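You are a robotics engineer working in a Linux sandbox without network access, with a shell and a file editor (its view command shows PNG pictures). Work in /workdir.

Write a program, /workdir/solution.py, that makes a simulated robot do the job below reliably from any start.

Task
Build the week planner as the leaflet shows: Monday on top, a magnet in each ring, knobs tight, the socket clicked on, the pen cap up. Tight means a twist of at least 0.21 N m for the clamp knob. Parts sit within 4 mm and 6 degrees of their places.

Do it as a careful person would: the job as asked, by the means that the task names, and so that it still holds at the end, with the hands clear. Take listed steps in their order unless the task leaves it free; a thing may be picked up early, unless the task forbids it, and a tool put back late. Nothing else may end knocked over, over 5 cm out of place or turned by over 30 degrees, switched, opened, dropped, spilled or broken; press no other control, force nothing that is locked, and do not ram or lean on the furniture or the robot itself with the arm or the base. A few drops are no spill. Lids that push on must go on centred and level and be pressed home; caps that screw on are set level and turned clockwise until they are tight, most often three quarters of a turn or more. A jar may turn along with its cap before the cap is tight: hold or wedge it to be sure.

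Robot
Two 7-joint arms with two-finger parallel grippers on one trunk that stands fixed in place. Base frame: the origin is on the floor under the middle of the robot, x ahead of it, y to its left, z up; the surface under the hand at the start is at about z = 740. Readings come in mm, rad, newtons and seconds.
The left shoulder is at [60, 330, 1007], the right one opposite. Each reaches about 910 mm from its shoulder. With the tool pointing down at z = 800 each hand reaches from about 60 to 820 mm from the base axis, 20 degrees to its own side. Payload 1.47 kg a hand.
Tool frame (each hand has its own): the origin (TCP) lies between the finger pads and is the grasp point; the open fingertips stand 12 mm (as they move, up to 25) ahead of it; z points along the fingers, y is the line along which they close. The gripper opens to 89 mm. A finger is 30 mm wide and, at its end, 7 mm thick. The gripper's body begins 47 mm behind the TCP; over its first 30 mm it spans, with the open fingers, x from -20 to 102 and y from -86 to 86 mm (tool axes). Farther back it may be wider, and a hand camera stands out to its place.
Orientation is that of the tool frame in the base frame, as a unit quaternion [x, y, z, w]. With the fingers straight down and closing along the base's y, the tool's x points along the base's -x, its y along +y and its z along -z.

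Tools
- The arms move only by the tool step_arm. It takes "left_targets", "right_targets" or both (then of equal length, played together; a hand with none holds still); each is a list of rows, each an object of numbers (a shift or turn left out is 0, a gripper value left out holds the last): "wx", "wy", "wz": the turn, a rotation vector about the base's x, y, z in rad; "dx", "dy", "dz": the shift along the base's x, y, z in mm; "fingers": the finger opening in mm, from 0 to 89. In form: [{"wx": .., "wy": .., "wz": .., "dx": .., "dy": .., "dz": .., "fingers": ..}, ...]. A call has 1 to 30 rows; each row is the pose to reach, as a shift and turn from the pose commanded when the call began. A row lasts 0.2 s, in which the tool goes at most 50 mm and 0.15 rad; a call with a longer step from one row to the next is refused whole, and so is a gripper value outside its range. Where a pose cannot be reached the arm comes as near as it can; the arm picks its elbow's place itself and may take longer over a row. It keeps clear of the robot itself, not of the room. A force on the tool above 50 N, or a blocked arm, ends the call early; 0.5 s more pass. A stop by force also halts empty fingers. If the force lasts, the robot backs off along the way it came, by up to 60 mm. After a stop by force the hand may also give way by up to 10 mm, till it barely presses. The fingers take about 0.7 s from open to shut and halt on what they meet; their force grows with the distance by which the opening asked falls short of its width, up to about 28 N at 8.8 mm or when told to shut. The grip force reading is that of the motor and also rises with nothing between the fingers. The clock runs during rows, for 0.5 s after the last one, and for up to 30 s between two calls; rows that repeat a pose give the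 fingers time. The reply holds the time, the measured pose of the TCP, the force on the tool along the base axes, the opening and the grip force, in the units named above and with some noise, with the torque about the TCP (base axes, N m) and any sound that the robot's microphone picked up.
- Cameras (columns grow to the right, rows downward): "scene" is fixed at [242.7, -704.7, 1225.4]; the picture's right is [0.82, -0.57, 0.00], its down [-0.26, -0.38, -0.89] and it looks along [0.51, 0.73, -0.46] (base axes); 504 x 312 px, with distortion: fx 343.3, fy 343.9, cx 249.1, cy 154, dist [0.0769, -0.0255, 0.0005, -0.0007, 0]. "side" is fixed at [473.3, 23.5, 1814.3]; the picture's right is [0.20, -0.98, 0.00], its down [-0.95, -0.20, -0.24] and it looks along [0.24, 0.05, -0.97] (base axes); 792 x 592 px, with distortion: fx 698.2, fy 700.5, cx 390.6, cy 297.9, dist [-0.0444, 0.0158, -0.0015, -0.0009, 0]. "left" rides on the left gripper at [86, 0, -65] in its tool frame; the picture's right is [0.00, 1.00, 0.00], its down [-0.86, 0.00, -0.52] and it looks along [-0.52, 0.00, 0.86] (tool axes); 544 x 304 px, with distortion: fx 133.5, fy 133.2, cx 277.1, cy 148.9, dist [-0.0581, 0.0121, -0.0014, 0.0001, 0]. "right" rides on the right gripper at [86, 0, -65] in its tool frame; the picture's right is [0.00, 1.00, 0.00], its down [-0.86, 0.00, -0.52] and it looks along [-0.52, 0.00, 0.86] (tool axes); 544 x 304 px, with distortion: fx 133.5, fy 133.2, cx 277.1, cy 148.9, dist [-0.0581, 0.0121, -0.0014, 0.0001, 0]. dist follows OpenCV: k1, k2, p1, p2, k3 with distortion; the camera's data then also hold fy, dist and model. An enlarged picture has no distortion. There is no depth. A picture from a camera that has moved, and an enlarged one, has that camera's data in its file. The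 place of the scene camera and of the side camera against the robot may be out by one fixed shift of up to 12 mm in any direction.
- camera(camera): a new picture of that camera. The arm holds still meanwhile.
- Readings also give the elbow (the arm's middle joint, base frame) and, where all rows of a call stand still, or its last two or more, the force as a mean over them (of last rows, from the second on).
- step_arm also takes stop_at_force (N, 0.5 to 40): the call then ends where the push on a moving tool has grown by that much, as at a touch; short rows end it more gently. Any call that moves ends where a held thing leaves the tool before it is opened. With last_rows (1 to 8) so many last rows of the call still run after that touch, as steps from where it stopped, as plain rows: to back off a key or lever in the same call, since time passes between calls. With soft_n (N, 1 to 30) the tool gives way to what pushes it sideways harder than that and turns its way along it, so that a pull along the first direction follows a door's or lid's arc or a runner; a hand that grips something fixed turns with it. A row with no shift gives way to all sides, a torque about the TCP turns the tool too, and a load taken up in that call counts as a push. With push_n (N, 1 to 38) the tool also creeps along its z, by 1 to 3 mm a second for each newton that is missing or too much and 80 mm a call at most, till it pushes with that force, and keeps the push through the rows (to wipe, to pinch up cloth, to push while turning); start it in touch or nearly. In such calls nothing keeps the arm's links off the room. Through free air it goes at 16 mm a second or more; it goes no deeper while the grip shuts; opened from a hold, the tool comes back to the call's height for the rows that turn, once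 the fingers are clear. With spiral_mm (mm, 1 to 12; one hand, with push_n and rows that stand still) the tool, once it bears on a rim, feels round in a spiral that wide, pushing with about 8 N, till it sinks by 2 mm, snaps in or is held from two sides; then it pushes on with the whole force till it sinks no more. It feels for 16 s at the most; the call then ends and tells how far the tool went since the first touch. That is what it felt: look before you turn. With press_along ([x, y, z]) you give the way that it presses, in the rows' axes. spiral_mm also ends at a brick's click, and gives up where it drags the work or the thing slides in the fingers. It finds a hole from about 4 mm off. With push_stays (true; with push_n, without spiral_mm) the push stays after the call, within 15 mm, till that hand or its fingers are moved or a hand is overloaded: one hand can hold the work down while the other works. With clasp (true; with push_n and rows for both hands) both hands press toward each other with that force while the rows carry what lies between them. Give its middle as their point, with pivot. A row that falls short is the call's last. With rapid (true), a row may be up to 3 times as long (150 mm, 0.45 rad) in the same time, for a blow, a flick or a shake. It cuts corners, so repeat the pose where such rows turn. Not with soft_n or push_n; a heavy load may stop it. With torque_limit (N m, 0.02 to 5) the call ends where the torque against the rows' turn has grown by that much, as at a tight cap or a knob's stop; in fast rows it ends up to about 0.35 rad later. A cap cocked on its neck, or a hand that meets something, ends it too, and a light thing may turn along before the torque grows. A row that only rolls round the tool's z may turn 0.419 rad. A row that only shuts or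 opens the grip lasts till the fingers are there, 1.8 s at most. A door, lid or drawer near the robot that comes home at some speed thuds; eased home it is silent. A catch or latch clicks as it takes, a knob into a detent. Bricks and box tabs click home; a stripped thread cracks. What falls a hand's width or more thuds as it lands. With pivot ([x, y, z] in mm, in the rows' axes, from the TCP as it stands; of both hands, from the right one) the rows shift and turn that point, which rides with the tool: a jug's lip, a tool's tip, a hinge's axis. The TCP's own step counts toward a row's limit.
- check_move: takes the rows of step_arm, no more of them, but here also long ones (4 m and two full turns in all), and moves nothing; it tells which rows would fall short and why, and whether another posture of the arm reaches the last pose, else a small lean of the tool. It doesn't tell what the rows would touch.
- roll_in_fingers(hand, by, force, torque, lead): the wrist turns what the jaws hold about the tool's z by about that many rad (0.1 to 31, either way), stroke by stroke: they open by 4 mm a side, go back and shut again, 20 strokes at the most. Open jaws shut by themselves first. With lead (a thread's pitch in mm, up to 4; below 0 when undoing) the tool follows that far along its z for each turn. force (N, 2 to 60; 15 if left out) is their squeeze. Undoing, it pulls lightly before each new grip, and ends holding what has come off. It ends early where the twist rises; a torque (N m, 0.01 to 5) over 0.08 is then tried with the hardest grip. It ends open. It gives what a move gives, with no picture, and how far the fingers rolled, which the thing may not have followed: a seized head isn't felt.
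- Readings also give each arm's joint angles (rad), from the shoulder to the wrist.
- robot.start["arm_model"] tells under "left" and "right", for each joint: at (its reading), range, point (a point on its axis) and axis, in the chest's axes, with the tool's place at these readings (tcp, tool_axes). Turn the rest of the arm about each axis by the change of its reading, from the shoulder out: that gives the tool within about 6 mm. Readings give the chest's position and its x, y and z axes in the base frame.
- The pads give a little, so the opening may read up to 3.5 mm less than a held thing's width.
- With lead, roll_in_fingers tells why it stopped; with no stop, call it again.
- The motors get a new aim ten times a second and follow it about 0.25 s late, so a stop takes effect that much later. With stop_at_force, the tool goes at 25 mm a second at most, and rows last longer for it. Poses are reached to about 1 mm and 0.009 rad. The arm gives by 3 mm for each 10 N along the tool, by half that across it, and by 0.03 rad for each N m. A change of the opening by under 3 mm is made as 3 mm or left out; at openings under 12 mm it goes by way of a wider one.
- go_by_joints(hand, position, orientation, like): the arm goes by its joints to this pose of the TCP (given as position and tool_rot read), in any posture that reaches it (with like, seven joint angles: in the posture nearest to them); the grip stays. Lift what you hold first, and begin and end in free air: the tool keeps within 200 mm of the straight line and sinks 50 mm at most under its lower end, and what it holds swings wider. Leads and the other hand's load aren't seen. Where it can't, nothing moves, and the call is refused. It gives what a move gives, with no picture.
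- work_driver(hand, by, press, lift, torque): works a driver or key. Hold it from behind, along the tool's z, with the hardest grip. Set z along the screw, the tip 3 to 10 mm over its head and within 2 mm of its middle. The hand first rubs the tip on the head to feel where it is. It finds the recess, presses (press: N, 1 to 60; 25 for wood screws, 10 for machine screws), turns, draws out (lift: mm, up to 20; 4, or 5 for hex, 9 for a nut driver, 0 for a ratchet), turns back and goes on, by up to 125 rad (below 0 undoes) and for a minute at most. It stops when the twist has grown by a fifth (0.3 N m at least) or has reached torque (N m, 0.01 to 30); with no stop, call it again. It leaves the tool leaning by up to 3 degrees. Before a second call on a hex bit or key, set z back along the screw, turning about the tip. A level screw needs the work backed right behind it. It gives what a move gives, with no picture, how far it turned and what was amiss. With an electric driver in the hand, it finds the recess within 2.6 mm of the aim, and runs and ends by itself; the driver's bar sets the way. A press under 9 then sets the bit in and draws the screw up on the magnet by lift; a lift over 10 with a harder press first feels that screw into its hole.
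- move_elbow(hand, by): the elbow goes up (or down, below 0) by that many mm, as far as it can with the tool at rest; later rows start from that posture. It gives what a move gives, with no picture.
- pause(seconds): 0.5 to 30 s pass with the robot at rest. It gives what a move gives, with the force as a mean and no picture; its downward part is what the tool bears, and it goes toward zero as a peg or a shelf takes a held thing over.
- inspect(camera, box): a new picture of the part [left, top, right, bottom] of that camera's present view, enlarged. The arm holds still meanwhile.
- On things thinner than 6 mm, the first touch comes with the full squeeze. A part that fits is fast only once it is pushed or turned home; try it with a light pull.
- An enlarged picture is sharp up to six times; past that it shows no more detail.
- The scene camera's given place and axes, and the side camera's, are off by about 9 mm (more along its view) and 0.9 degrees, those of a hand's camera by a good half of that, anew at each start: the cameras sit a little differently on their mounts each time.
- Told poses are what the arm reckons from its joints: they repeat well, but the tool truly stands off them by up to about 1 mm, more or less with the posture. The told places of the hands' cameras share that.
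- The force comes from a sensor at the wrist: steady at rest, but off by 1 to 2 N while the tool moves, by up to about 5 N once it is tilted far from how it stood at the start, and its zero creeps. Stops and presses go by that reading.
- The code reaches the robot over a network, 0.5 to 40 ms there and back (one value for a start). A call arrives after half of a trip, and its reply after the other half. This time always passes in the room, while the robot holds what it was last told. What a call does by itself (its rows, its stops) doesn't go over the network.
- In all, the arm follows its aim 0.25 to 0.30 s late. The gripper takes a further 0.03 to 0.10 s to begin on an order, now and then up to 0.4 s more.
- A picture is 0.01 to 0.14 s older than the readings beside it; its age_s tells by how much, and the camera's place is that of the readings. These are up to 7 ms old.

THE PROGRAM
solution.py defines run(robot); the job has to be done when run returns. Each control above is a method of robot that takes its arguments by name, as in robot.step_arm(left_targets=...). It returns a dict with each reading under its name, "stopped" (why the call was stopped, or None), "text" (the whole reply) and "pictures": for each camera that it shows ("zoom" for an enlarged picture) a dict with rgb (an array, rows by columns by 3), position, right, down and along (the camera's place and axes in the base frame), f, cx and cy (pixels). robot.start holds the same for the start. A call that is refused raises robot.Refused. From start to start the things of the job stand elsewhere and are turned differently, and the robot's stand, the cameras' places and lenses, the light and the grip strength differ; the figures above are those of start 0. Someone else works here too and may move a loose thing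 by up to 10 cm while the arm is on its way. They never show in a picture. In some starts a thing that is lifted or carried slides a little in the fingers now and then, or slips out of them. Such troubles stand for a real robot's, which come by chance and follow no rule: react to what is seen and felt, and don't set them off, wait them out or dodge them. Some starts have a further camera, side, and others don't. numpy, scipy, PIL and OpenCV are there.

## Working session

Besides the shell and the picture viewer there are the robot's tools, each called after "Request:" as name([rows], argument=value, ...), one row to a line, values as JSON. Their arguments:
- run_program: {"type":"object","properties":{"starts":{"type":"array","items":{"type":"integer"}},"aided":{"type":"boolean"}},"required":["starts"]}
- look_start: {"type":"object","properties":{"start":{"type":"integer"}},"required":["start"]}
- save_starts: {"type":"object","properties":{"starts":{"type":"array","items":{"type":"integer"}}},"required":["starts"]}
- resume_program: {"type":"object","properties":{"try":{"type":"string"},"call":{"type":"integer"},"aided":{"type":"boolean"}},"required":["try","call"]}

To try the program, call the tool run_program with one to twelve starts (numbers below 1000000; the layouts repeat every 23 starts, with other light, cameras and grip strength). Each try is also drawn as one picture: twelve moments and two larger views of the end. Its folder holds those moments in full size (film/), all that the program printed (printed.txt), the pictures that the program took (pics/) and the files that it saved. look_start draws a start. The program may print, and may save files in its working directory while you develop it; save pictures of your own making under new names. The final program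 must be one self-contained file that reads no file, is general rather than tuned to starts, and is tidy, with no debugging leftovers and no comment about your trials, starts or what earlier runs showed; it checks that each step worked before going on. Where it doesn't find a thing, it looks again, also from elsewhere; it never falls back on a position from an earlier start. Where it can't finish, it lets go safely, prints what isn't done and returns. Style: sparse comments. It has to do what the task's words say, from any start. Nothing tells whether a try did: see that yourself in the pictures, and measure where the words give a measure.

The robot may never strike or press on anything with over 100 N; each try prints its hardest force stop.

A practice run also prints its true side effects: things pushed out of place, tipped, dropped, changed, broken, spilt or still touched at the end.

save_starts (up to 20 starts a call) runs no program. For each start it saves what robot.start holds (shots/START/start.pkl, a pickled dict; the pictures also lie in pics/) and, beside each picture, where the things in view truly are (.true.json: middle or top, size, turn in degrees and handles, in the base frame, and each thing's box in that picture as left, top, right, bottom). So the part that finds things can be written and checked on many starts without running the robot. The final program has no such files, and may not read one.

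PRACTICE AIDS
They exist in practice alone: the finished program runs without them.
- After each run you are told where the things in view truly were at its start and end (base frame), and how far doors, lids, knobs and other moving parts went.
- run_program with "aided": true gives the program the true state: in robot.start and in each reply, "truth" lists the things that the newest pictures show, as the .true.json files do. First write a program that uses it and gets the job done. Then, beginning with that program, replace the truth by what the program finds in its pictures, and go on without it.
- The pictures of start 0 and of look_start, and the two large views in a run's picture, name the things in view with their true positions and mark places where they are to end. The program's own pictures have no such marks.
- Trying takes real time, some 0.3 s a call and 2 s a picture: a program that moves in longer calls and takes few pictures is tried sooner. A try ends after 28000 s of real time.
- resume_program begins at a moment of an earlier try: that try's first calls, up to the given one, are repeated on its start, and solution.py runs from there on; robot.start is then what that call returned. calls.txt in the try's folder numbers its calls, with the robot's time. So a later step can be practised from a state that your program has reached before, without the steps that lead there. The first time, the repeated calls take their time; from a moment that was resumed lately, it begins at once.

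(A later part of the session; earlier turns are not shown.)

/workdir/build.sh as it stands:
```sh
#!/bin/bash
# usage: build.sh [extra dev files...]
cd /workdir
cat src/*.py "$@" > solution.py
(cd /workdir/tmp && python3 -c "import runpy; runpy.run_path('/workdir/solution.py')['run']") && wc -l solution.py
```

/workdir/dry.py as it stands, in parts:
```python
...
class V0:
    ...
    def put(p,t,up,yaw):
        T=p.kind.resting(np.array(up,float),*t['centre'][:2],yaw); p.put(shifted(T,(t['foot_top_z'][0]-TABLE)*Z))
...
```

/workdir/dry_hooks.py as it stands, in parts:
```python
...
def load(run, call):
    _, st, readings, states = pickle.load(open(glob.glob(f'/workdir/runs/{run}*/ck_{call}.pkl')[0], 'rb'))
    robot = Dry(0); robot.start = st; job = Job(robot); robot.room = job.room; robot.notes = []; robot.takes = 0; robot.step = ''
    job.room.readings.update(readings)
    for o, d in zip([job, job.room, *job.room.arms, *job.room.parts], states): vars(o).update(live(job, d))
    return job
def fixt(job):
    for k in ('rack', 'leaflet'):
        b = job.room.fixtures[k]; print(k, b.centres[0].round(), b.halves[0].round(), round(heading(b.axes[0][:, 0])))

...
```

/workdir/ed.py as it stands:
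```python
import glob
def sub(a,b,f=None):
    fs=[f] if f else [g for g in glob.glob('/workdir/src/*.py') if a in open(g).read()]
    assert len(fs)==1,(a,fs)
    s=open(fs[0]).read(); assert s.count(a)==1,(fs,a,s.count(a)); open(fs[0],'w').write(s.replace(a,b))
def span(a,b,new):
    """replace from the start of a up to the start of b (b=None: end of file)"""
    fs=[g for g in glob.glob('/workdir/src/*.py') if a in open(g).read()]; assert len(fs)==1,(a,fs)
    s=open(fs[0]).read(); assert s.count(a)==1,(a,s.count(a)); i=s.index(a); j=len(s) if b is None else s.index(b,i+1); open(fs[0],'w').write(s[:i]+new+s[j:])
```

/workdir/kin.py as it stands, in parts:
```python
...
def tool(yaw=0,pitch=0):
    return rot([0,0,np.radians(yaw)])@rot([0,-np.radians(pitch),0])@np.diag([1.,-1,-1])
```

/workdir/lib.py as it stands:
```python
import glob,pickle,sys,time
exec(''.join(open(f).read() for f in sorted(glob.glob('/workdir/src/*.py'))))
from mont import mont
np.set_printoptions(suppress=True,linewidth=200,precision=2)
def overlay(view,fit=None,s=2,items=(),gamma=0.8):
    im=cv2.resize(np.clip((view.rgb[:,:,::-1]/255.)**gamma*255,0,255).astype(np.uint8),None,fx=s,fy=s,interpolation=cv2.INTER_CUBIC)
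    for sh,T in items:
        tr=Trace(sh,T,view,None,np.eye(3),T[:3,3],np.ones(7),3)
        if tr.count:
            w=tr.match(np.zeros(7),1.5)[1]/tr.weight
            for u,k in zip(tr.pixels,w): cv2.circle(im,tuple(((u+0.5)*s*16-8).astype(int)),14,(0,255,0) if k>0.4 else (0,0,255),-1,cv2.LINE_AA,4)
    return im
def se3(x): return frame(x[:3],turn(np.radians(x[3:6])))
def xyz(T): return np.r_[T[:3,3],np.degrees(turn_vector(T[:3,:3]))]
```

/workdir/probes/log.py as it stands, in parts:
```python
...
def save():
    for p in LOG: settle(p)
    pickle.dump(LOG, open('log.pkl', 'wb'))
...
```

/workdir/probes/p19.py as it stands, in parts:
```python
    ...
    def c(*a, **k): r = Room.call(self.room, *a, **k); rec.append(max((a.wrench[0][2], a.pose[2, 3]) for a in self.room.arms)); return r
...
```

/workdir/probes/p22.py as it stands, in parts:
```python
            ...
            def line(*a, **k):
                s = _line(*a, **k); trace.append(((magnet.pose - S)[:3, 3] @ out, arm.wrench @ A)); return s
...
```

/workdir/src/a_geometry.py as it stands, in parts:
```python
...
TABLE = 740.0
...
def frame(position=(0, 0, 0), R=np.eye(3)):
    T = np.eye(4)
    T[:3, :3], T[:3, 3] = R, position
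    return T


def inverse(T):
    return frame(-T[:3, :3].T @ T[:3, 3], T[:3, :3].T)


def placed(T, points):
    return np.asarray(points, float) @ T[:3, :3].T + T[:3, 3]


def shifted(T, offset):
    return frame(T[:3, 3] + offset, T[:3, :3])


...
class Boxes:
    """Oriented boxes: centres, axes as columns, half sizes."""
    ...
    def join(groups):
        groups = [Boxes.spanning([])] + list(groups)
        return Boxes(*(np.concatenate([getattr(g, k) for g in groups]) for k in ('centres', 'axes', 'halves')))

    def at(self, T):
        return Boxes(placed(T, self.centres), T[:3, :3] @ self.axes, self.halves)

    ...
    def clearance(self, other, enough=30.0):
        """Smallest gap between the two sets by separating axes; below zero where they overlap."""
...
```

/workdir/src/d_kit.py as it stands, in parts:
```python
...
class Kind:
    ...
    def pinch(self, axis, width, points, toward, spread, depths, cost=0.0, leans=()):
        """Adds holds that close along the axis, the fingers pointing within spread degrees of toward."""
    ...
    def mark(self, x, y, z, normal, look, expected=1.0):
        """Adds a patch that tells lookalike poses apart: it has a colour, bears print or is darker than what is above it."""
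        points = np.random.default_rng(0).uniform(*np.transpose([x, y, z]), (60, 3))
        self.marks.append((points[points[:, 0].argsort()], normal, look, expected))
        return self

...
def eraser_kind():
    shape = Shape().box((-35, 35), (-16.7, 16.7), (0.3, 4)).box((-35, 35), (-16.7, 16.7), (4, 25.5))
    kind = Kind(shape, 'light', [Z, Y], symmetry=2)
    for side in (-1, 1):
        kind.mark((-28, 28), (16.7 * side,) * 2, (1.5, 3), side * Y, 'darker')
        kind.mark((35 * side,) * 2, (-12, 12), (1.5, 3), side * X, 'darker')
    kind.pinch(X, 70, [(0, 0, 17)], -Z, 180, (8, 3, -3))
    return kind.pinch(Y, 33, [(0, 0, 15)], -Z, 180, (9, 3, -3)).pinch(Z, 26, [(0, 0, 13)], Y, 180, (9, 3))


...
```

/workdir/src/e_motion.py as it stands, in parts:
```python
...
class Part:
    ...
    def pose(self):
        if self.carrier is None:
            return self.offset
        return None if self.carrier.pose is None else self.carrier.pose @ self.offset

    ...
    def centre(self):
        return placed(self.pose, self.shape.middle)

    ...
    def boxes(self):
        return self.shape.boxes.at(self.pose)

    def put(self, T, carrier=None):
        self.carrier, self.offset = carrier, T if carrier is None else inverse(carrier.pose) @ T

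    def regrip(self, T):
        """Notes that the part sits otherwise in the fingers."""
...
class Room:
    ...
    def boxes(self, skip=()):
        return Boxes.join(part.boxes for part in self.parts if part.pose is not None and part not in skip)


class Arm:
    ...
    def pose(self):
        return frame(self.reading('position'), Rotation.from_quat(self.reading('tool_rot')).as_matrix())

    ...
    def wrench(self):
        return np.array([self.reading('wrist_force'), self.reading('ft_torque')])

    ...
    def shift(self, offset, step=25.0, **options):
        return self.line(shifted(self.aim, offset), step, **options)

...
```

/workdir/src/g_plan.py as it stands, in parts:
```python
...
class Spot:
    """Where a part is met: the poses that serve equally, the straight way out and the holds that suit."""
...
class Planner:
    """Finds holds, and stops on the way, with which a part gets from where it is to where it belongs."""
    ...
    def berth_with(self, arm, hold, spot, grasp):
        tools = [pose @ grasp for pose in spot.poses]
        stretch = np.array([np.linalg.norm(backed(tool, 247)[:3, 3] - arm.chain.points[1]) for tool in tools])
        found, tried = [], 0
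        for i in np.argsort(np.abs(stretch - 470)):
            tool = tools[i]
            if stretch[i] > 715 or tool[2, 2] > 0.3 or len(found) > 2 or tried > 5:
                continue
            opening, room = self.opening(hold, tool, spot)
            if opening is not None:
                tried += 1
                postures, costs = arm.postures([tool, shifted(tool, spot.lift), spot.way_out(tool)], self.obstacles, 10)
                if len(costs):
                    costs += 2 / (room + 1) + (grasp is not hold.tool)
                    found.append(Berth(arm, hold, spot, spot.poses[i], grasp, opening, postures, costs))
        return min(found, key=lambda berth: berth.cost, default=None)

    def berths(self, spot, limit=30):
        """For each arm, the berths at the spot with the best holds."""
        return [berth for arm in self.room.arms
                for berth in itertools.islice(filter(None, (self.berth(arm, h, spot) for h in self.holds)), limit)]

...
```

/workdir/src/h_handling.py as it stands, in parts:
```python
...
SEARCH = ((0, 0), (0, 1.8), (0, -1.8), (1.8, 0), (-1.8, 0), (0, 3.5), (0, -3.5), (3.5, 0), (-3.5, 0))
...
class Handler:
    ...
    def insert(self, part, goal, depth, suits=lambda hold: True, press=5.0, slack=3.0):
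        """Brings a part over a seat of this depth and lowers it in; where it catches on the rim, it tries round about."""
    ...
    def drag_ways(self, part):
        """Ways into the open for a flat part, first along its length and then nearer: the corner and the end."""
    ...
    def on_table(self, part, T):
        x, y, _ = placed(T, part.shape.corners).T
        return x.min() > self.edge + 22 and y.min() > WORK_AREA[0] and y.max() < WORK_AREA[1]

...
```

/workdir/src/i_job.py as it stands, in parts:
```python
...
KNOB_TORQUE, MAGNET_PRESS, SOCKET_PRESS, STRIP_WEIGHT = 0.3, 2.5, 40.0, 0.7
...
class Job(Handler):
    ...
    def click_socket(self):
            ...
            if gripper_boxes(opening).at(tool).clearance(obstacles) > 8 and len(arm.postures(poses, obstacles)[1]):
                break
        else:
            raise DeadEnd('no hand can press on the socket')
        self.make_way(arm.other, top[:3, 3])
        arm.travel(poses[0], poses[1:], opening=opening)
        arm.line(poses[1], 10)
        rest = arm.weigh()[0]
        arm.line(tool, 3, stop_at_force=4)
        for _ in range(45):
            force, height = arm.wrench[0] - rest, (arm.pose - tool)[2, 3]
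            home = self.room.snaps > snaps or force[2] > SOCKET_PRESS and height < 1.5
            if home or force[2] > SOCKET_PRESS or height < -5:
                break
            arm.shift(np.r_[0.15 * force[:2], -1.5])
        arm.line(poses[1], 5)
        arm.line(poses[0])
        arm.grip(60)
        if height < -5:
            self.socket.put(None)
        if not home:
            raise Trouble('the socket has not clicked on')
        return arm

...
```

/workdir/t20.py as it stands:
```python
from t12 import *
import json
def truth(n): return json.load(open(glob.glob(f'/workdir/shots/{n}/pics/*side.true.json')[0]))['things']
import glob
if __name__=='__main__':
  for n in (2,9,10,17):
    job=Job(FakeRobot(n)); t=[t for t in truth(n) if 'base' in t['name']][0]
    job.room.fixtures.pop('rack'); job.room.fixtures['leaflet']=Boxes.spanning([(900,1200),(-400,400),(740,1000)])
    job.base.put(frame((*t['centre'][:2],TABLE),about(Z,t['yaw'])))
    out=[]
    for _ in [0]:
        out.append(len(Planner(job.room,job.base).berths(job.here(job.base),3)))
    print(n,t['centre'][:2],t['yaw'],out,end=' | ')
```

View /workdir/tmp/m.png

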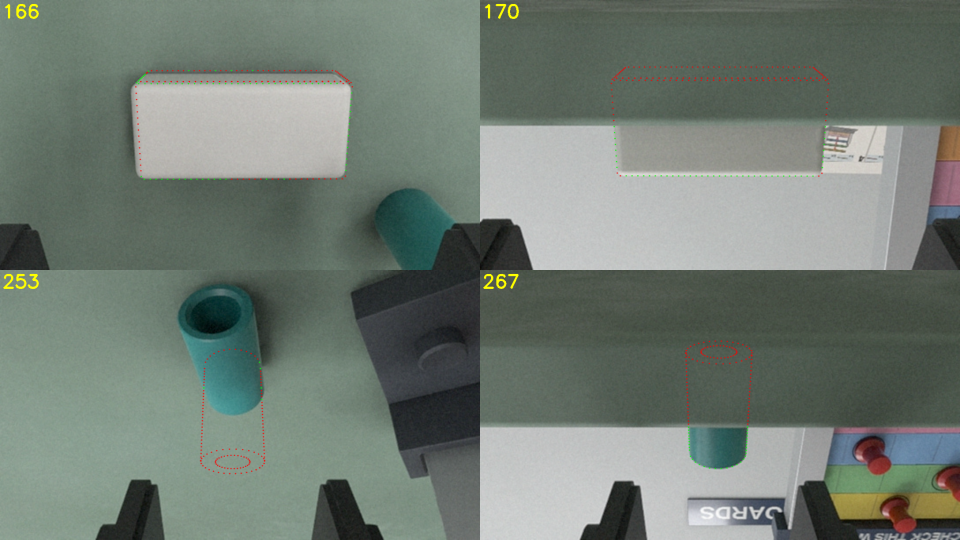

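```bash
cd /workdir
python3 - <<'E'
from ed import *
span("        arm.line(tool, 3, stop_at_force=4)\n","        arm.line(poses[1], 5)",'''        arm.line(tool, 3, stop_at_force=4)
        offsets = list(SEARCH)
        for _ in range(60):
            push, tip = (arm.wrench[0] - rest)[2], placed(arm.pose, edge) - top[:3, 3]
            bottomed = push > SOCKET_PRESS or push > SOCKET_PRESS / 2 and tip[2] < 1
            if self.room.snaps > snaps or tip[2] < -5 or not offsets:
                break
            arm.shift(np.r_[(offsets.pop(0) if bottomed else offsets[0]) - tip[:2], -1.5 * (push < SOCKET_PRESS)], 1.5)
''')
sub("        if height < -5:\n            self.socket.put(None)\n        if not home:","        if self.room.snaps == snaps:")
sub("            if stretch[i] > 715 or tool[2, 2] > 0.3 or len(found) > 2 or tried > 5:","            blind = placed(tool, arm.mount[:3, 3])[2] < TABLE + 25\n            if blind or stretch[i] > 715 or tool[2, 2] > 0.3 or len(found) > 2 or tried > 5:")
sub("    kind.pinch(X, 70, [(0, 0, 17)]","    kind.mark((-28, 28), (-12, 12), (0, 0), -Z, 'light', 0).mark((-28, 28), (-12, 12), (25.5, 25.5), Z, 'light')\n    kind.pinch(X, 70, [(0, 0, 17)]")
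E
cat tmp/t26.py; cat dry.py | cut -c1-220; cat dry_hooks.py | cut -c1-220; cat p2.sh t25.py | cut -c1-220; awk '/STEP 6/{p=1} p' runs/046_start20/dev.txt | ./sq | cut -c1-150 | head -8; ls runs/046_start20/*.pkl
```

```text
import sys; sys.argv.append('v'); sys.path.insert(0,'/workdir')
import dry
from dry import *
import dry as D
_say=D.say
D.say=lambda *a: print(*[str(x).split(' o')[0]+' '+str(x).split('->')[-1] if '->' in str(x) else x for x in a]) if a[0]=='TAKE' else None
for run,call in (('044_start7',798),('046_start10',806),('046_start1',726)):
    job=load(run+'/.'[:0],call) if run!='046_start1' else load('046_start1',726)
    print(run, job.base.pose[:2,3].round())
    for l in range(5):
        try: job.stick_magnet(l)
        except Trouble as e: print('FAIL',l,e)
    print(set(job.room.robot.notes))
"""dry.py LAYOUT.. : kinematic rehearsal without vision"""
from t20 import *
import traceback
LAY=pickle.load(open('/workdir/layouts.pkl','rb')); VERB='v' in sys.argv
def say(*a):
    if VERB: print('   ',*a)
import lib; lib.say=lambda *a: None
class Dry(FakeRobot):
    class Refused(Exception): pass
    def __init__(s,n): super().__init__(n); s.floor=dict(left=0,right=0); s.t=0; s.calls=0
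    def reply(s,hand,q,T,w=None):
        s.t+=1.5; s.calls+=1
        r={'t':s.t,'stopped':None,'text':'rose to the torque\nheard: snap',hand+'_joint angles':q,hand+'_position':T[:3,3],hand+'_tool_rot':Rotation.from_matrix(T[:3,:3]).as_quat()}
        if w is not None:
            if w>s.floor[hand]: s.floor[hand]=0
            r[hand+'_grip_width']=max(w,s.floor[hand])
        return r
    def go_by_joints(s,hand,position,orientation,like): return s.reply(hand,np.array(like),frame(position,Rotation.from_quat(orientation).as_matrix()))
    def roll_in_fingers(s,hand,**k): a=getattr(s.room,hand); return s.reply(hand,a.joints,a.pose,44)
    def step_arm(s,left_targets=None,right_targets=None,**k):
        a=s.room.left if left_targets else s.room.right; rows=left_targets or right_targets
        P=[frame(a.aim[:3,3]+[r['dx'],r['dy'],r['dz']],turn([r['wx'],r['wy'],r['wz']])@a.aim[:3,:3]) for r in rows]
        tr,good=a.chain.follow([a.joints],P)
        if max(max(np.divide(gap(A,B),(49,8.5))) for A,B in zip([a.aim]+P,P))>1: s.notes.append('LONGROW:'+s.step)
        if not good[0]: s.notes.append('short:'+s.step)
        return s.reply(a.hand,tr[0,-1],P[-1],rows[-1].get('fingers'))
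def pose_words(T): return f'{T[:3,3].round().astype(int)} z{T[:3,2].round(2)} x{T[:3,0].round(1)}'
def leg_words(l): return f'{l.take.arm.hand} c{l.cost:.1f} h{l.take.hold.tool[:3,3].round()} o{l.take.opening} {pose_words(l.take.pose @ l.take.grasp)} -> {pose_words(l.leave.pose @ l.leave.grasp)}'
_take=Handler.take
def take(s,part,leg):
    say('TAKE',part.name,leg_words(leg)); r=s.room.robot; r.takes+=1; g=leg.take.arm.grip
    def grip(o): r.floor[leg.take.arm.hand]=leg.take.hold.width; g(o)
    leg.take.arm.grip=grip
    try: _take(s,part,leg)
    finally: del leg.take.arm.grip
Handler.take=take
nop=lambda *a,**k: None
Handler.look_at=Handler.look_in_hand=Handler.confirm=Handler.survey=nop; Handler.line_up=lambda *a: True
def lower(part,goal,*a,**k): part.carrier.line(goal@inverse(part.offset)); return 0
Handler.lower=staticmethod(lower)
class V0:
    def __init__(s,arm): s.pose=arm.pose@arm.mount
Handler.view_on_site=lambda s,arm,*a: V0(arm)
exec(open('/workdir/dry_hooks.py').read())
def setup(n):
    robot=Dry(n); job=Job(robot); robot.room=room=job.room; robot.notes=[]; robot.takes=0; robot.step=''; L=LAY[n%23]; job.edge=487
    room.fixtures['rack']=Boxes.spanning([[(602,758),y,(TABLE,TABLE+z)] for y,z in (((270,440),4),((270,290),17),((420,440),17))]); room.fixtures['leaflet']=Boxes(**L['leaflet'])
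    by=lambda w:[t for t in L['truth'] if w in t['name']]
    def put(p,t,up,yaw):
        T=p.kind.resting(np.array(up,float),*t['centre'][:2],yaw); p.put(shifted(T,(t['foot_top_z'][0]-TABLE)*Z))
    t=by('base')[0]; job.base.put(frame((*t['centre'][:2],TABLE),about(Z,t['yaw'])))
    for p,t in zip(job.posts,by('post')):
        put(p,t,Y,t['yaw']+90)
        if p.pose[1,0]>0: put(p,t,-Y,t['yaw']+90)
        if p.pose[0,2]<0: p.put(p.pose@p.kind.lookalikes[1])
    put(job.rail,by('rail')[0],Z,by('rail')[0]['yaw'])
    for p,t in zip(job.strips,by('strip')):
        up=Z if t['tilt']<45 else Y if (n%23,p.kind.colour) in ((7,'green'),(12,'pink')) else -Y
        put(p,t,up,t['yaw'])
        if p.pose[1,0]>0: put(p,t,up,t['yaw']+180)
    for p,t in zip(job.magnets,by('magnet')): put(p,t,Z,0)
    t=(by('eraser') or [dict(centre=[860,-340,753],yaw=0,foot_top_z=[740])])[0]; put(job.eraser,t,Z,t['yaw'])
    put(job.pen,dict(centre=[825,320,751],foot_top_z=[743]),X,90)
    if job.pen.pose[1,2]>0: job.pen.put(job.pen.pose@job.pen.kind.lookalikes[1])
    for p,T in zip(job.knobs,L['knobs']+[job.knobs[0].kind.resting(Z,530,-420),job.knobs[0].kind.resting(Z,620,-430)]): p.put(T)
    job.socket.put((L['socket']+[job.socket.kind.resting(Z,740,-350)])[0])
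    job.park(room.left); room.right.travel(frame((600,30,TABLE+280),tool_axes(0,30)))
    return job
def rehearse(n,upto=99):
    job=setup(n); r=job.room.robot; out=[]; t0=time.time()
    for i,(name,step,*a) in enumerate(list(job.steps())[:upto]):
        if i==0: continue
        r.step=str(i); r.takes=0; say('STEP',i,name); t1=time.process_time()
        try: step(*a)
        except Trouble as e:
            out.append(f'{i}:FAIL({e})')
            try: job.recover()
            except Trouble as e: out.append(f'RECOVER({e})'); break
            continue
        if r.takes>1 or time.process_time()-t1>25: out.append(f'{i}:{r.takes}'+(f'/{time.process_time()-t1:.0f}s' if time.process_time()-t1>25 else ''))
    if upto==99: print(n,job.base.pose[:2,3].round(),*out,*set(r.notes),r.calls,f'{time.time()-t0:.0f}s',flush=True)
    return job
if __name__=='__main__':
    for n in sys.argv[1:]:
        if n.isdigit(): rehearse(int(n))
def find_rings(self):
    arm, faces = self.room.left, [placed(strip.pose, strip.kind.inner[:20]) for strip in self.strips]
    self.make_way(arm.other, self.base.centre)
    self.watch(arm, np.vstack(faces), self.base.pose[:3, 1], self.strips)
    for l,(s,x) in enumerate(zip(self.strips,(34,-36,70,0,34))): self.rings[l]=frame((x,-3,15),about(X,90))
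Job.find_rings=find_rings
class Sighting0:
    def __init__(s, kind, pose, *a, **k): s.pose, s.quality = pose, 1
import lib; lib.Sighting=Sighting0
def live(job, v):
    if isinstance(v, tuple) and len(v) == 2 and isinstance(v[0], str) and v[0][0] == '@':
        return job.room.parts[v[1]] if v[0] == '@part' else getattr(job.room, v[1]) if v[0] == '@arm' else Hold(**v[1]) if v[0] == '@hold' else Boxes(**v[1])
    if isinstance(v, dict): return {k: live(job, x) for k, x in v.items()}
    if isinstance(v, list): return [live(job, x) for x in v]
    return v
def load(run, call):
    _, st, readings, states = pickle.load(open(glob.glob(f'/workdir/runs/{run}*/ck_{call}.pkl')[0], 'rb'))
    robot = Dry(0); robot.start = st; job = Job(robot); robot.room = job.room; robot.notes = []; robot.takes = 0; robot.step = ''
    job.room.readings.update(readings)
    for o, d in zip([job, job.room, *job.room.arms, *job.room.parts], states): vars(o).update(live(job, d))
    return job
def fixt(job):
    for k in ('rack', 'leaflet'):
        b = job.room.fixtures[k]; print(k, b.centres[0].round(), b.halves[0].round(), round(heading(b.axes[0][:, 0])))

_drag=Handler.drag
def drag(s,part):
    a=part.centre; t=time.time(); r=_drag(s,part); print('  drag',r,a.round(),part.centre.round(),'%.1fs'%(time.time()-t)); return r
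Handler.drag=drag

Handler.view_of=lambda s,arm,*a: V0(arm)

_glide=Arm.glide; GL=[]
def glide(s,path,T):
    c=s.room.robot.calls; at=s.chain.forward(np.vstack([joint_line(a,b) for a,b in zip(path,path[1:])]))[0][:,:3,3]; L=np.r_[0,np.cumsum(np.linalg.norm(np.diff(at,axis=0),axis=1))]
    hops=[]; h=s.hop
    def hop(q,T): hops.append(round(gap(s.pose,T)[0])); return h(q,T)
    s.hop=hop
    try: r=_glide(s,path,T)
    finally: del s.hop
    say('  glide',s.load[0].name,'RRT' if isinstance(path,list) else '%.1fs'%LT.pop(),'len %.0f/%.0f'%(L[-1],np.linalg.norm(at[0]-at[-1])),'z',np.interp(np.linspace(0,L[-1],6),L,at[:,2]-TABLE).round().astype(int),'minx %
Arm.glide=glide

_low=Arm.low_route; LT=[]
def low(s,g):
    t=time.time(); r=_low(s,g); LT.append(time.time()-t)
    if r is None: say('    no low route'); s.room.robot.notes.append('nolow:'+s.room.robot.step)
    return r
Arm.low_route=low
#!/bin/bash
export OMP_NUM_THREADS=1 OPENBLAS_NUM_THREADS=1; cd /workdir
printf '%s\n' "$@" | xargs -P 2 -n 2 python3 t25.py 2>&1 | cut -c1-200 | sort
"""t25.py case.. : dry test of fallen parts. case = name:up:x:y:dz:yaw"""
import sys; A=[a for a in sys.argv[1:] if a!='v']; sys.argv=['x']+['v']*('v' in sys.argv)
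from dry import *
CK={int(f.split('_')[-1][:-4]) for f in glob.glob('/workdir/runs/044_start7/ck_*.pkl')}; CK=sorted(CK)
for case in A:
    name,up,*v=case.split(':'); x,y,dz,yaw=map(float,v)
    i={'post':3,'strip':6,'rail':9,'knob':11,'magnet':17,'eraser':18,'socket':19,'pen':20}[name]
    job=load('044_start7',CK[min(i-1,len(CK)-1)]); S=list(job.steps()); r=job.room.robot
    p=job.strips[2] if name=='strip' else next(p for p in job.room.parts if name in p.name and p.carrier is None)
    u={'x':X,'y':Y,'z':Z,'s':p.kind.ups[-1]}[up[-1]]*(-1 if up[0]=='-' else 1)
    p.put(shifted(p.kind.resting(u,x,y,yaw),dz*Z)); t0=time.time()
    ok=p.boxes.clearance(job.room.boxes([p]))
    try: S[i][1](*S[i][2:]); res='ok'
    except (Trouble,DeadEnd) as e: res=str(e)
    print(case,'clr %.0f'%ok,res,r.takes,*set(r.notes),'%.0fs'%(time.time()-t0),flush=True)
[374] STEP 6 the Wednesday strip t 446 real 356
[374] handover Wednesday strip NONE 0.1s
[374] TROUBLE the Wednesday strip is out of reach
[391] found 62 67 0.3 
[391] handover Wednesday strip NONE 0.1s
[391] TROUBLE the Wednesday strip is out of reach
[407] found 68 73 0.3 
[407] handover Wednesday strip NONE 0.1s
runs/046_start20/ck_112.pkl
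runs/046_start20/ck_190.pkl
runs/046_start20/ck_249.pkl
runs/046_start20/ck_311.pkl
runs/046_start20/ck_34.pkl
runs/046_start20/ck_374.pkl
runs/046_start20/log.pkl
```

```bash
cd /workdir && cat >> dry_hooks.py <<'E'

def touch_on(magnet, seat, weight): magnet.carrier.line(seat @ inverse(magnet.offset)); return True
Job.touch_on = staticmethod(touch_on)
E
cat > tmp/t27.py <<'E'
import sys; sys.path.insert(0,'/workdir')
from dry import *
job=load('046_start20',374); p=job.strips[2]; fixt(job)
print(p.centre.round(), p.pose[:3,:3].round(2).tolist())
for o in job.room.parts:
    if o is not p and o.pose is not None and o.boxes.clearance(p.boxes,99)<70: print(o.name,o.centre.round(),round(o.boxes.clearance(p.boxes,99),1), np.round(o.pose[:3,:3]@o.kind.long,2))
for k in ('rack','leaflet'): print(k, job.room.fixtures[k].clearance(p.boxes,99))
W=list(itertools.islice(job.drag_ways(p),12)); print([(c.round().tolist(),e.round().tolist()) for c,e,_ in W])
along=p.pose[:3,:3]@p.kind.long
for s in range(-300,301,40):
    b=p.boxes.at(frame(s*along)); print(s,(p.centre+s*along).round(),[round(x.clearance(b,99)) for x in (job.room.fixtures['rack'],job.room.fixtures['leaflet'],job.room.boxes([p]))], job.on_table(p,shifted(p.pose,s*along)))
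E
python3 tmp/t27.py; python3 - <<'E'
from PIL import Image
im=Image.open('/workdir/shots/20/pics/000_side.png'); im.crop((100,60,520,420)).resize((840,720)).save('/workdir/tmp/m.png')
E
```

```text
rack [680. 355. 742.] [85. 76.  2.] 0
leaflet [1110.   30.  780.] [153. 218.  40.] -8
[785. 341. 742.] [[-0.09, 0.0, 1.0], [-1.0, -0.0, -0.09], [0.0, -1.0, 0.0]]
pen [826. 319. 749.] 13.4 [ 0. -1.  0.]
rack 0.1381542295811471
leaflet 99
[]
-300 [812. 640. 742.] [99, 99, 99] False
-260 [809. 600. 742.] [62, 99, 99] True
-220 [805. 561. 742.] [24, 99, 62] True
-180 [802. 521. 742.] [12, 99, 23] True
-140 [798. 481. 742.] [8, 99, 13] True
-100 [794. 441. 742.] [5, 99, 13] True
-60 [791. 401. 742.] [1, 99, 13] True
-20 [787. 361. 742.] [0, 99, 13] True
20 [784. 321. 742.] [0, 99, 13] True
60 [780. 282. 742.] [0, 99, 13] True
100 [777. 242. 742.] [0, 99, 17] True
140 [773. 202. 742.] [0, 99, 20] True
180 [769. 162. 742.] [4, 99, 24] True
220 [766. 122. 742.] [44, 99, 28] True
260 [762.  82. 742.] [84, 99, 53] True
300 [759.  43. 742.] [99, 99, 50] True
```

View /workdir/tmp/m.png

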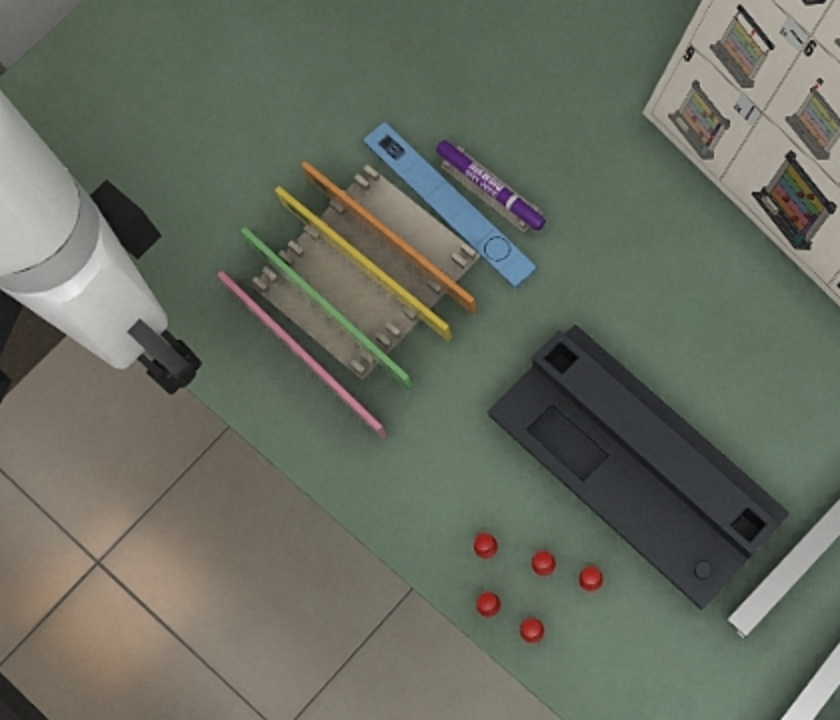

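```bash
cd /workdir && cat > tmp/t27.py <<'E'
import sys; sys.path.insert(0,'/workdir')
from dry import *
job=load('046_start20',374); p=job.strips[2]; print(job.base.pose[:2,3].round(), [(o.name[:3],o.centre[:2].round().tolist()) for o in job.magnets+job.strips[3:]])
along=p.pose[:3,:3]@p.kind.long; F=job.room.fixtures; others=Boxes.join([F['rack'],F['leaflet'],job.room.boxes([p])]); least=min(p.boxes.clearance(others),6)-1.5; P=Planner(job.room,p)
for s in [*range(-300,-170,20),*range(160,301,20)]:
    r=''
    for pull in range(-40,300,20):
        corner,end=s*along,s*along-pull*X; offs=[*np.linspace(0*X,corner,12),*np.linspace(corner,end,6)]
        r+='t' if not job.on_table(p,shifted(p.pose,end)) else 'e' if p.boxes.at(frame(end)).clearance(others)<=15 else 'w' if not all(p.boxes.at(frame(o)).clearance(others)>least for o in offs) else 'O' if P.berths(Spot([shifted(p.pose,end+20*X)]),1) else 'o' if P.berths(Spot([shifted(p.pose,end)]),1) else 'b'
    print(s,r)
E
python3 tmp/t27.py
```

```text
[625.  36.] [('mag', [514.0, 46.0]), ('mag', [583.0, -159.0]), ('mag', [523.0, 240.0]), ('mag', [522.0, 1.0]), ('mag', [523.0, -160.0]), ('Tue', [624.0, 350.0]), ('Mon', [680.0, 355.0])]
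-300 ttttttttttttttttt
-280 ttttttttttttttttt
-260 bbbbbbbbbbbbbbbbb
-240 bbbbbbbeeeeeebbbt
-220 bbbbbbbeeeeeewbwt
-200 bbeeeeeeeeeeeewwt
-180 bbeeeeeeeeeeeewwt
160 eeeeeeeeeeeeeeett
180 eeeeeeeeeeeeeeett
200 eebbbeeeeeeeeettt
220 bbbbbeeeeeeeeettt
240 bbbbeeeeeeeeeettt
260 bbbbeeeeeeeeeettt
280 bbbbeeeeeeeeeettt
300 bbbbeeeeeeeeeettt
```

```bash
cd /workdir && python3 - <<'E'
from ed import *
sub('''    def put(self, T, carrier=None):
''','''    def put(self, T, carrier=None):
        if T is not None and carrier is None:
            T = shifted(T, max(TABLE - placed(T, self.shape.corners)[:, 2].min(), 0) * Z)
''')
E
./build.sh; python3 tmp/t27.py; head -12 src/a_geometry.py; grep -n "MARGIN =\|JOINT_WEIGHTS =" src/*; cat lib.py | head -8 | cut -c1-200; cat d2.sh
```

```text
2221 solution.py
[625.  36.] [('mag', [514.0, 46.0]), ('mag', [583.0, -159.0]), ('mag', [523.0, 240.0]), ('mag', [522.0, 1.0]), ('mag', [523.0, -160.0]), ('Tue', [624.0, 350.0]), ('Mon', [680.0, 355.0])]
-300 ttttttttttttttttt
-280 ttttttttttttttttt
-260 bbbbbbbbbbbbbbbbb
-240 bbbbbbbeeeeeebbbt
-220 bbbbbbbeeeeeewbwt
-200 bbeeeeeeeeeeeewwt
-180 bbeeeeeeeeeeeewwt
160 eeeeeeeeeeeeeeett
180 eeeeeeeeeeeeeeett
200 eebbbeeeeeeeeettt
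220 bbbbbeeeeeeeeettt
240 bbbbeeeeeeeeeettt
260 bbbbeeeeeeeeeettt
280 bbbbeeeeeeeeeettt
300 bbbbeeeeeeeeeettt
"""Builds the week planner with two arms, guided by the hand cameras and the wrist force sensors."""
import contextlib
import itertools

import cv2
import numpy as np
from scipy.ndimage import maximum_filter1d
from scipy.spatial.transform import Rotation

TABLE = 740.0
MARGIN = 22.0
JOINT_WEIGHTS = np.array([1, 1, 0.8, 0.8, 0.55, 0.6, 0.35])
src/a_geometry.py:11:MARGIN = 22.0
src/a_geometry.py:12:JOINT_WEIGHTS = np.array([1, 1, 0.8, 0.8, 0.55, 0.6, 0.35])
import glob,pickle,sys,time
exec(''.join(open(f).read() for f in sorted(glob.glob('/workdir/src/*.py'))))
from mont import mont
np.set_printoptions(suppress=True,linewidth=200,precision=2)
def overlay(view,fit=None,s=2,items=(),gamma=0.8):
    im=cv2.resize(np.clip((view.rgb[:,:,::-1]/255.)**gamma*255,0,255).astype(np.uint8),None,fx=s,fy=s,interpolation=cv2.INTER_CUBIC)
    for sh,T in items:
        tr=Trace(sh,T,view,None,np.eye(3),T[:3,3],np.ones(7),3)
#!/bin/bash
# d2.sh layouts... : dry runs on two cores
export OMP_NUM_THREADS=1 OPENBLAS_NUM_THREADS=1; cd /workdir
printf '%s\n' "$@" | xargs -P 2 -I{} sh -c 'python3 dry.py {} 2>&1 | tail -5' | cut -c1-600
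```

```bash
cd /workdir && sed -n '/^class Boxes/,/^class Shape/p' src/a_geometry.py | head -75; cat t24.py | cut -c1-240
```

```text
class Boxes:
    """Oriented boxes: centres, axes as columns, half sizes."""

    def __init__(self, centres, axes, halves):
        self.centres, self.axes, self.halves = centres, axes, halves

    @staticmethod
    def spanning(limits):
        limits = np.array(limits, float).reshape(-1, 3, 2)
        return Boxes(limits.mean(2), np.tile(np.eye(3), (len(limits), 1, 1)), np.ptp(limits, axis=2) / 2)

    @staticmethod
    def join(groups):
        groups = [Boxes.spanning([])] + list(groups)
        return Boxes(*(np.concatenate([getattr(g, k) for g in groups]) for k in ('centres', 'axes', 'halves')))

    def at(self, T):
        return Boxes(placed(T, self.centres), T[:3, :3] @ self.axes, self.halves)

    def only(self, chosen):
        return Boxes(self.centres[chosen], self.axes[chosen], self.halves[chosen])

    def local(self, points):
        return (points[None] - self.centres[:, None]) @ self.axes

    def distances(self, points):
        """From each box (rows) to each point (columns)."""
        return np.linalg.norm(np.maximum(np.abs(self.local(points)) - self.halves[:, None], 0), axis=2)

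    def clearance(self, other, enough=30.0):
        """Smallest gap between the two sets by separating axes; below zero where they overlap."""
        near = other.distances(self.centres) - np.linalg.norm(self.halves, axis=1) < enough
        j, i = np.nonzero(near)
        if not len(i):
            return enough
        A, B = self.axes[i].transpose(0, 2, 1), other.axes[j].transpose(0, 2, 1)
        axes = unit(np.concatenate([A, B, np.cross(A[:, :, None], B[:, None]).reshape(-1, 9, 3)], 1))
        apart = np.abs(axes @ (self.centres[i] - other.centres[j])[..., None])
        extent = (np.abs(axes @ self.axes[i]) @ self.halves[i][..., None]
                  + np.abs(axes @ other.axes[j]) @ other.halves[j][..., None])
        gaps = np.where(np.abs(axes).sum(2) > 0.5, (apart - extent)[..., 0], -np.inf)
        return min(enough, gaps.max(1).min())

    def hide(self, points, eye, margin):
        start, size = self.local(points), self.halves[:, None] + margin
        ray = self.local(eye[None]) - start
        ray = np.where(np.abs(ray) < 1e-9, 1e-9, ray)
        a, b = (-size - start) / ray, (size - start) / ray
        return (np.maximum(np.minimum(a, b).max(2), 0) < np.minimum(np.maximum(a, b).min(2), 1)).any(0)
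"""offline test of fallen_sighting on EXAMINE lines"""
import os,sys,re,json; A=sys.argv[1:]; sys.argv=['x']
from dry import *
import lib; lib.Sighting=Sighting
def views_of(run,job,idx,st):
    fs=sorted(glob.glob(f'/workdir/runs/{run}*/pics/*zoom*.png'),key=lambda f:int(f.split('/')[-1].split('_')[0])); out=[]
    for i in idx:
        j=json.load(open(fs[i][:-3]+'json')); j['rgb']=cv2.imread(fs[i])[:,:,::-1]
        out.append((j,frame(j['position'],Rotation.from_matrix(np.c_[j['right'],j['down'],j['along']]).as_matrix())))
    arm=job.room.left if np.mean([C[1,3] for _,C in out])>job.base.centre[1] else job.room.right; vs=[]
    for j,C in out:
        tool=C@inverse(getattr(st,arm.hand).mount); v=View(j,tool@arm.mount,arm.white); v.shade=0.4; vs.append(v.block(Boxes.join([gripper_boxes(89).at(tool),job.room.fixtures['leaflet']])))
    return vs
ims=[]
for run in A:
    cks=sorted(int(f.split('_')[-1][:-4]) for f in glob.glob(f'/workdir/runs/{run}*/ck_*.pkl')); seen=[]
    for l in open(glob.glob(f'/workdir/runs/{run}*/dev.txt')[0]):
        m=re.match(r'\[(\d+)\] EXAMINE (.*) (True|False) \[(.*?)\] up \[(.*?)\].* q \[(.*?)\] \[(.*?)\] (true\[(.*?)\] y(\S+) t(\d+))?',l)
        if not m or not re.search(os.environ.get('ONLY','.'),m[2]): continue
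        c=np.array(m[4].split(),float)
        if sum(n==m[2] and np.linalg.norm(c-o)<14 for n,o in seen)>=2: continue
        seen.append((m[2],c)); job=load(run,max(k for k in cks if k<int(m[1]))); part=next(p for p in job.room.parts if p.name==m[2]); kind=part.kind
        vs=views_of(run,job,eval(m[7]),Room(job.room.robot)); t0=time.time()
        for v in vs: v.shade=0.9 if kind.colour=='light' else 0.4
        for v in vs: v.block(Boxes.join([v.blockers]+[p.boxes for p in job.room.parts if p.kind is kind and p.pose is not None and abs(p.centre[1]+213)<8 and abs(p.centre[1]-c[1])>30]))
        chart=Map(vs); near=np.hypot(chart.XS[:,None]-c[0],chart.YS-c[1])<(150 if np.ptp(kind.shape.corners,axis=0).max()>100 else 30)
        g=[x for up in kind.ups for x in chart.guesses(kind,up,near&(chart.XS[:,None]>job.edge),1)]; T=max(g,key=lambda x:x[0])[1] if g else kind.resting(kind.ups[0],*c[:2])
        T=shifted(T,(c-placed(T,kind.shape.middle))*[1,1,0])
        s=fallen_sighting(kind,T,vs,job.edge+3,job.room.random); p=placed(s.pose,kind.shape.middle)
        print(len(ims),m[1],m[2][:6],'q %.2f (%s) mm %.2f'%(s.quality,m[6].split()[-1],s.mismatch),p.round().astype(int),'up',s.pose[2,:3].round(1),(c+np.array(m[9].split(),float)-p).round() if m[8] else '',m[11] or '','%.0fs'%(time.time()-
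        im=cv2.resize(overlay(vs[0],items=[(kind.shape,s.pose)]),(320,180),interpolation=cv2.INTER_AREA); cv2.putText(im,str(len(ims)),(3,18),0,.6,(0,255,255),2); ims.append(im)
ims+=[0*ims[0]]*(-len(ims)%5); cv2.imwrite('/workdir/tmp/m.png',np.vstack([np.hstack(ims[i:i+5]) for i in range(0,len(ims),5)]))
```

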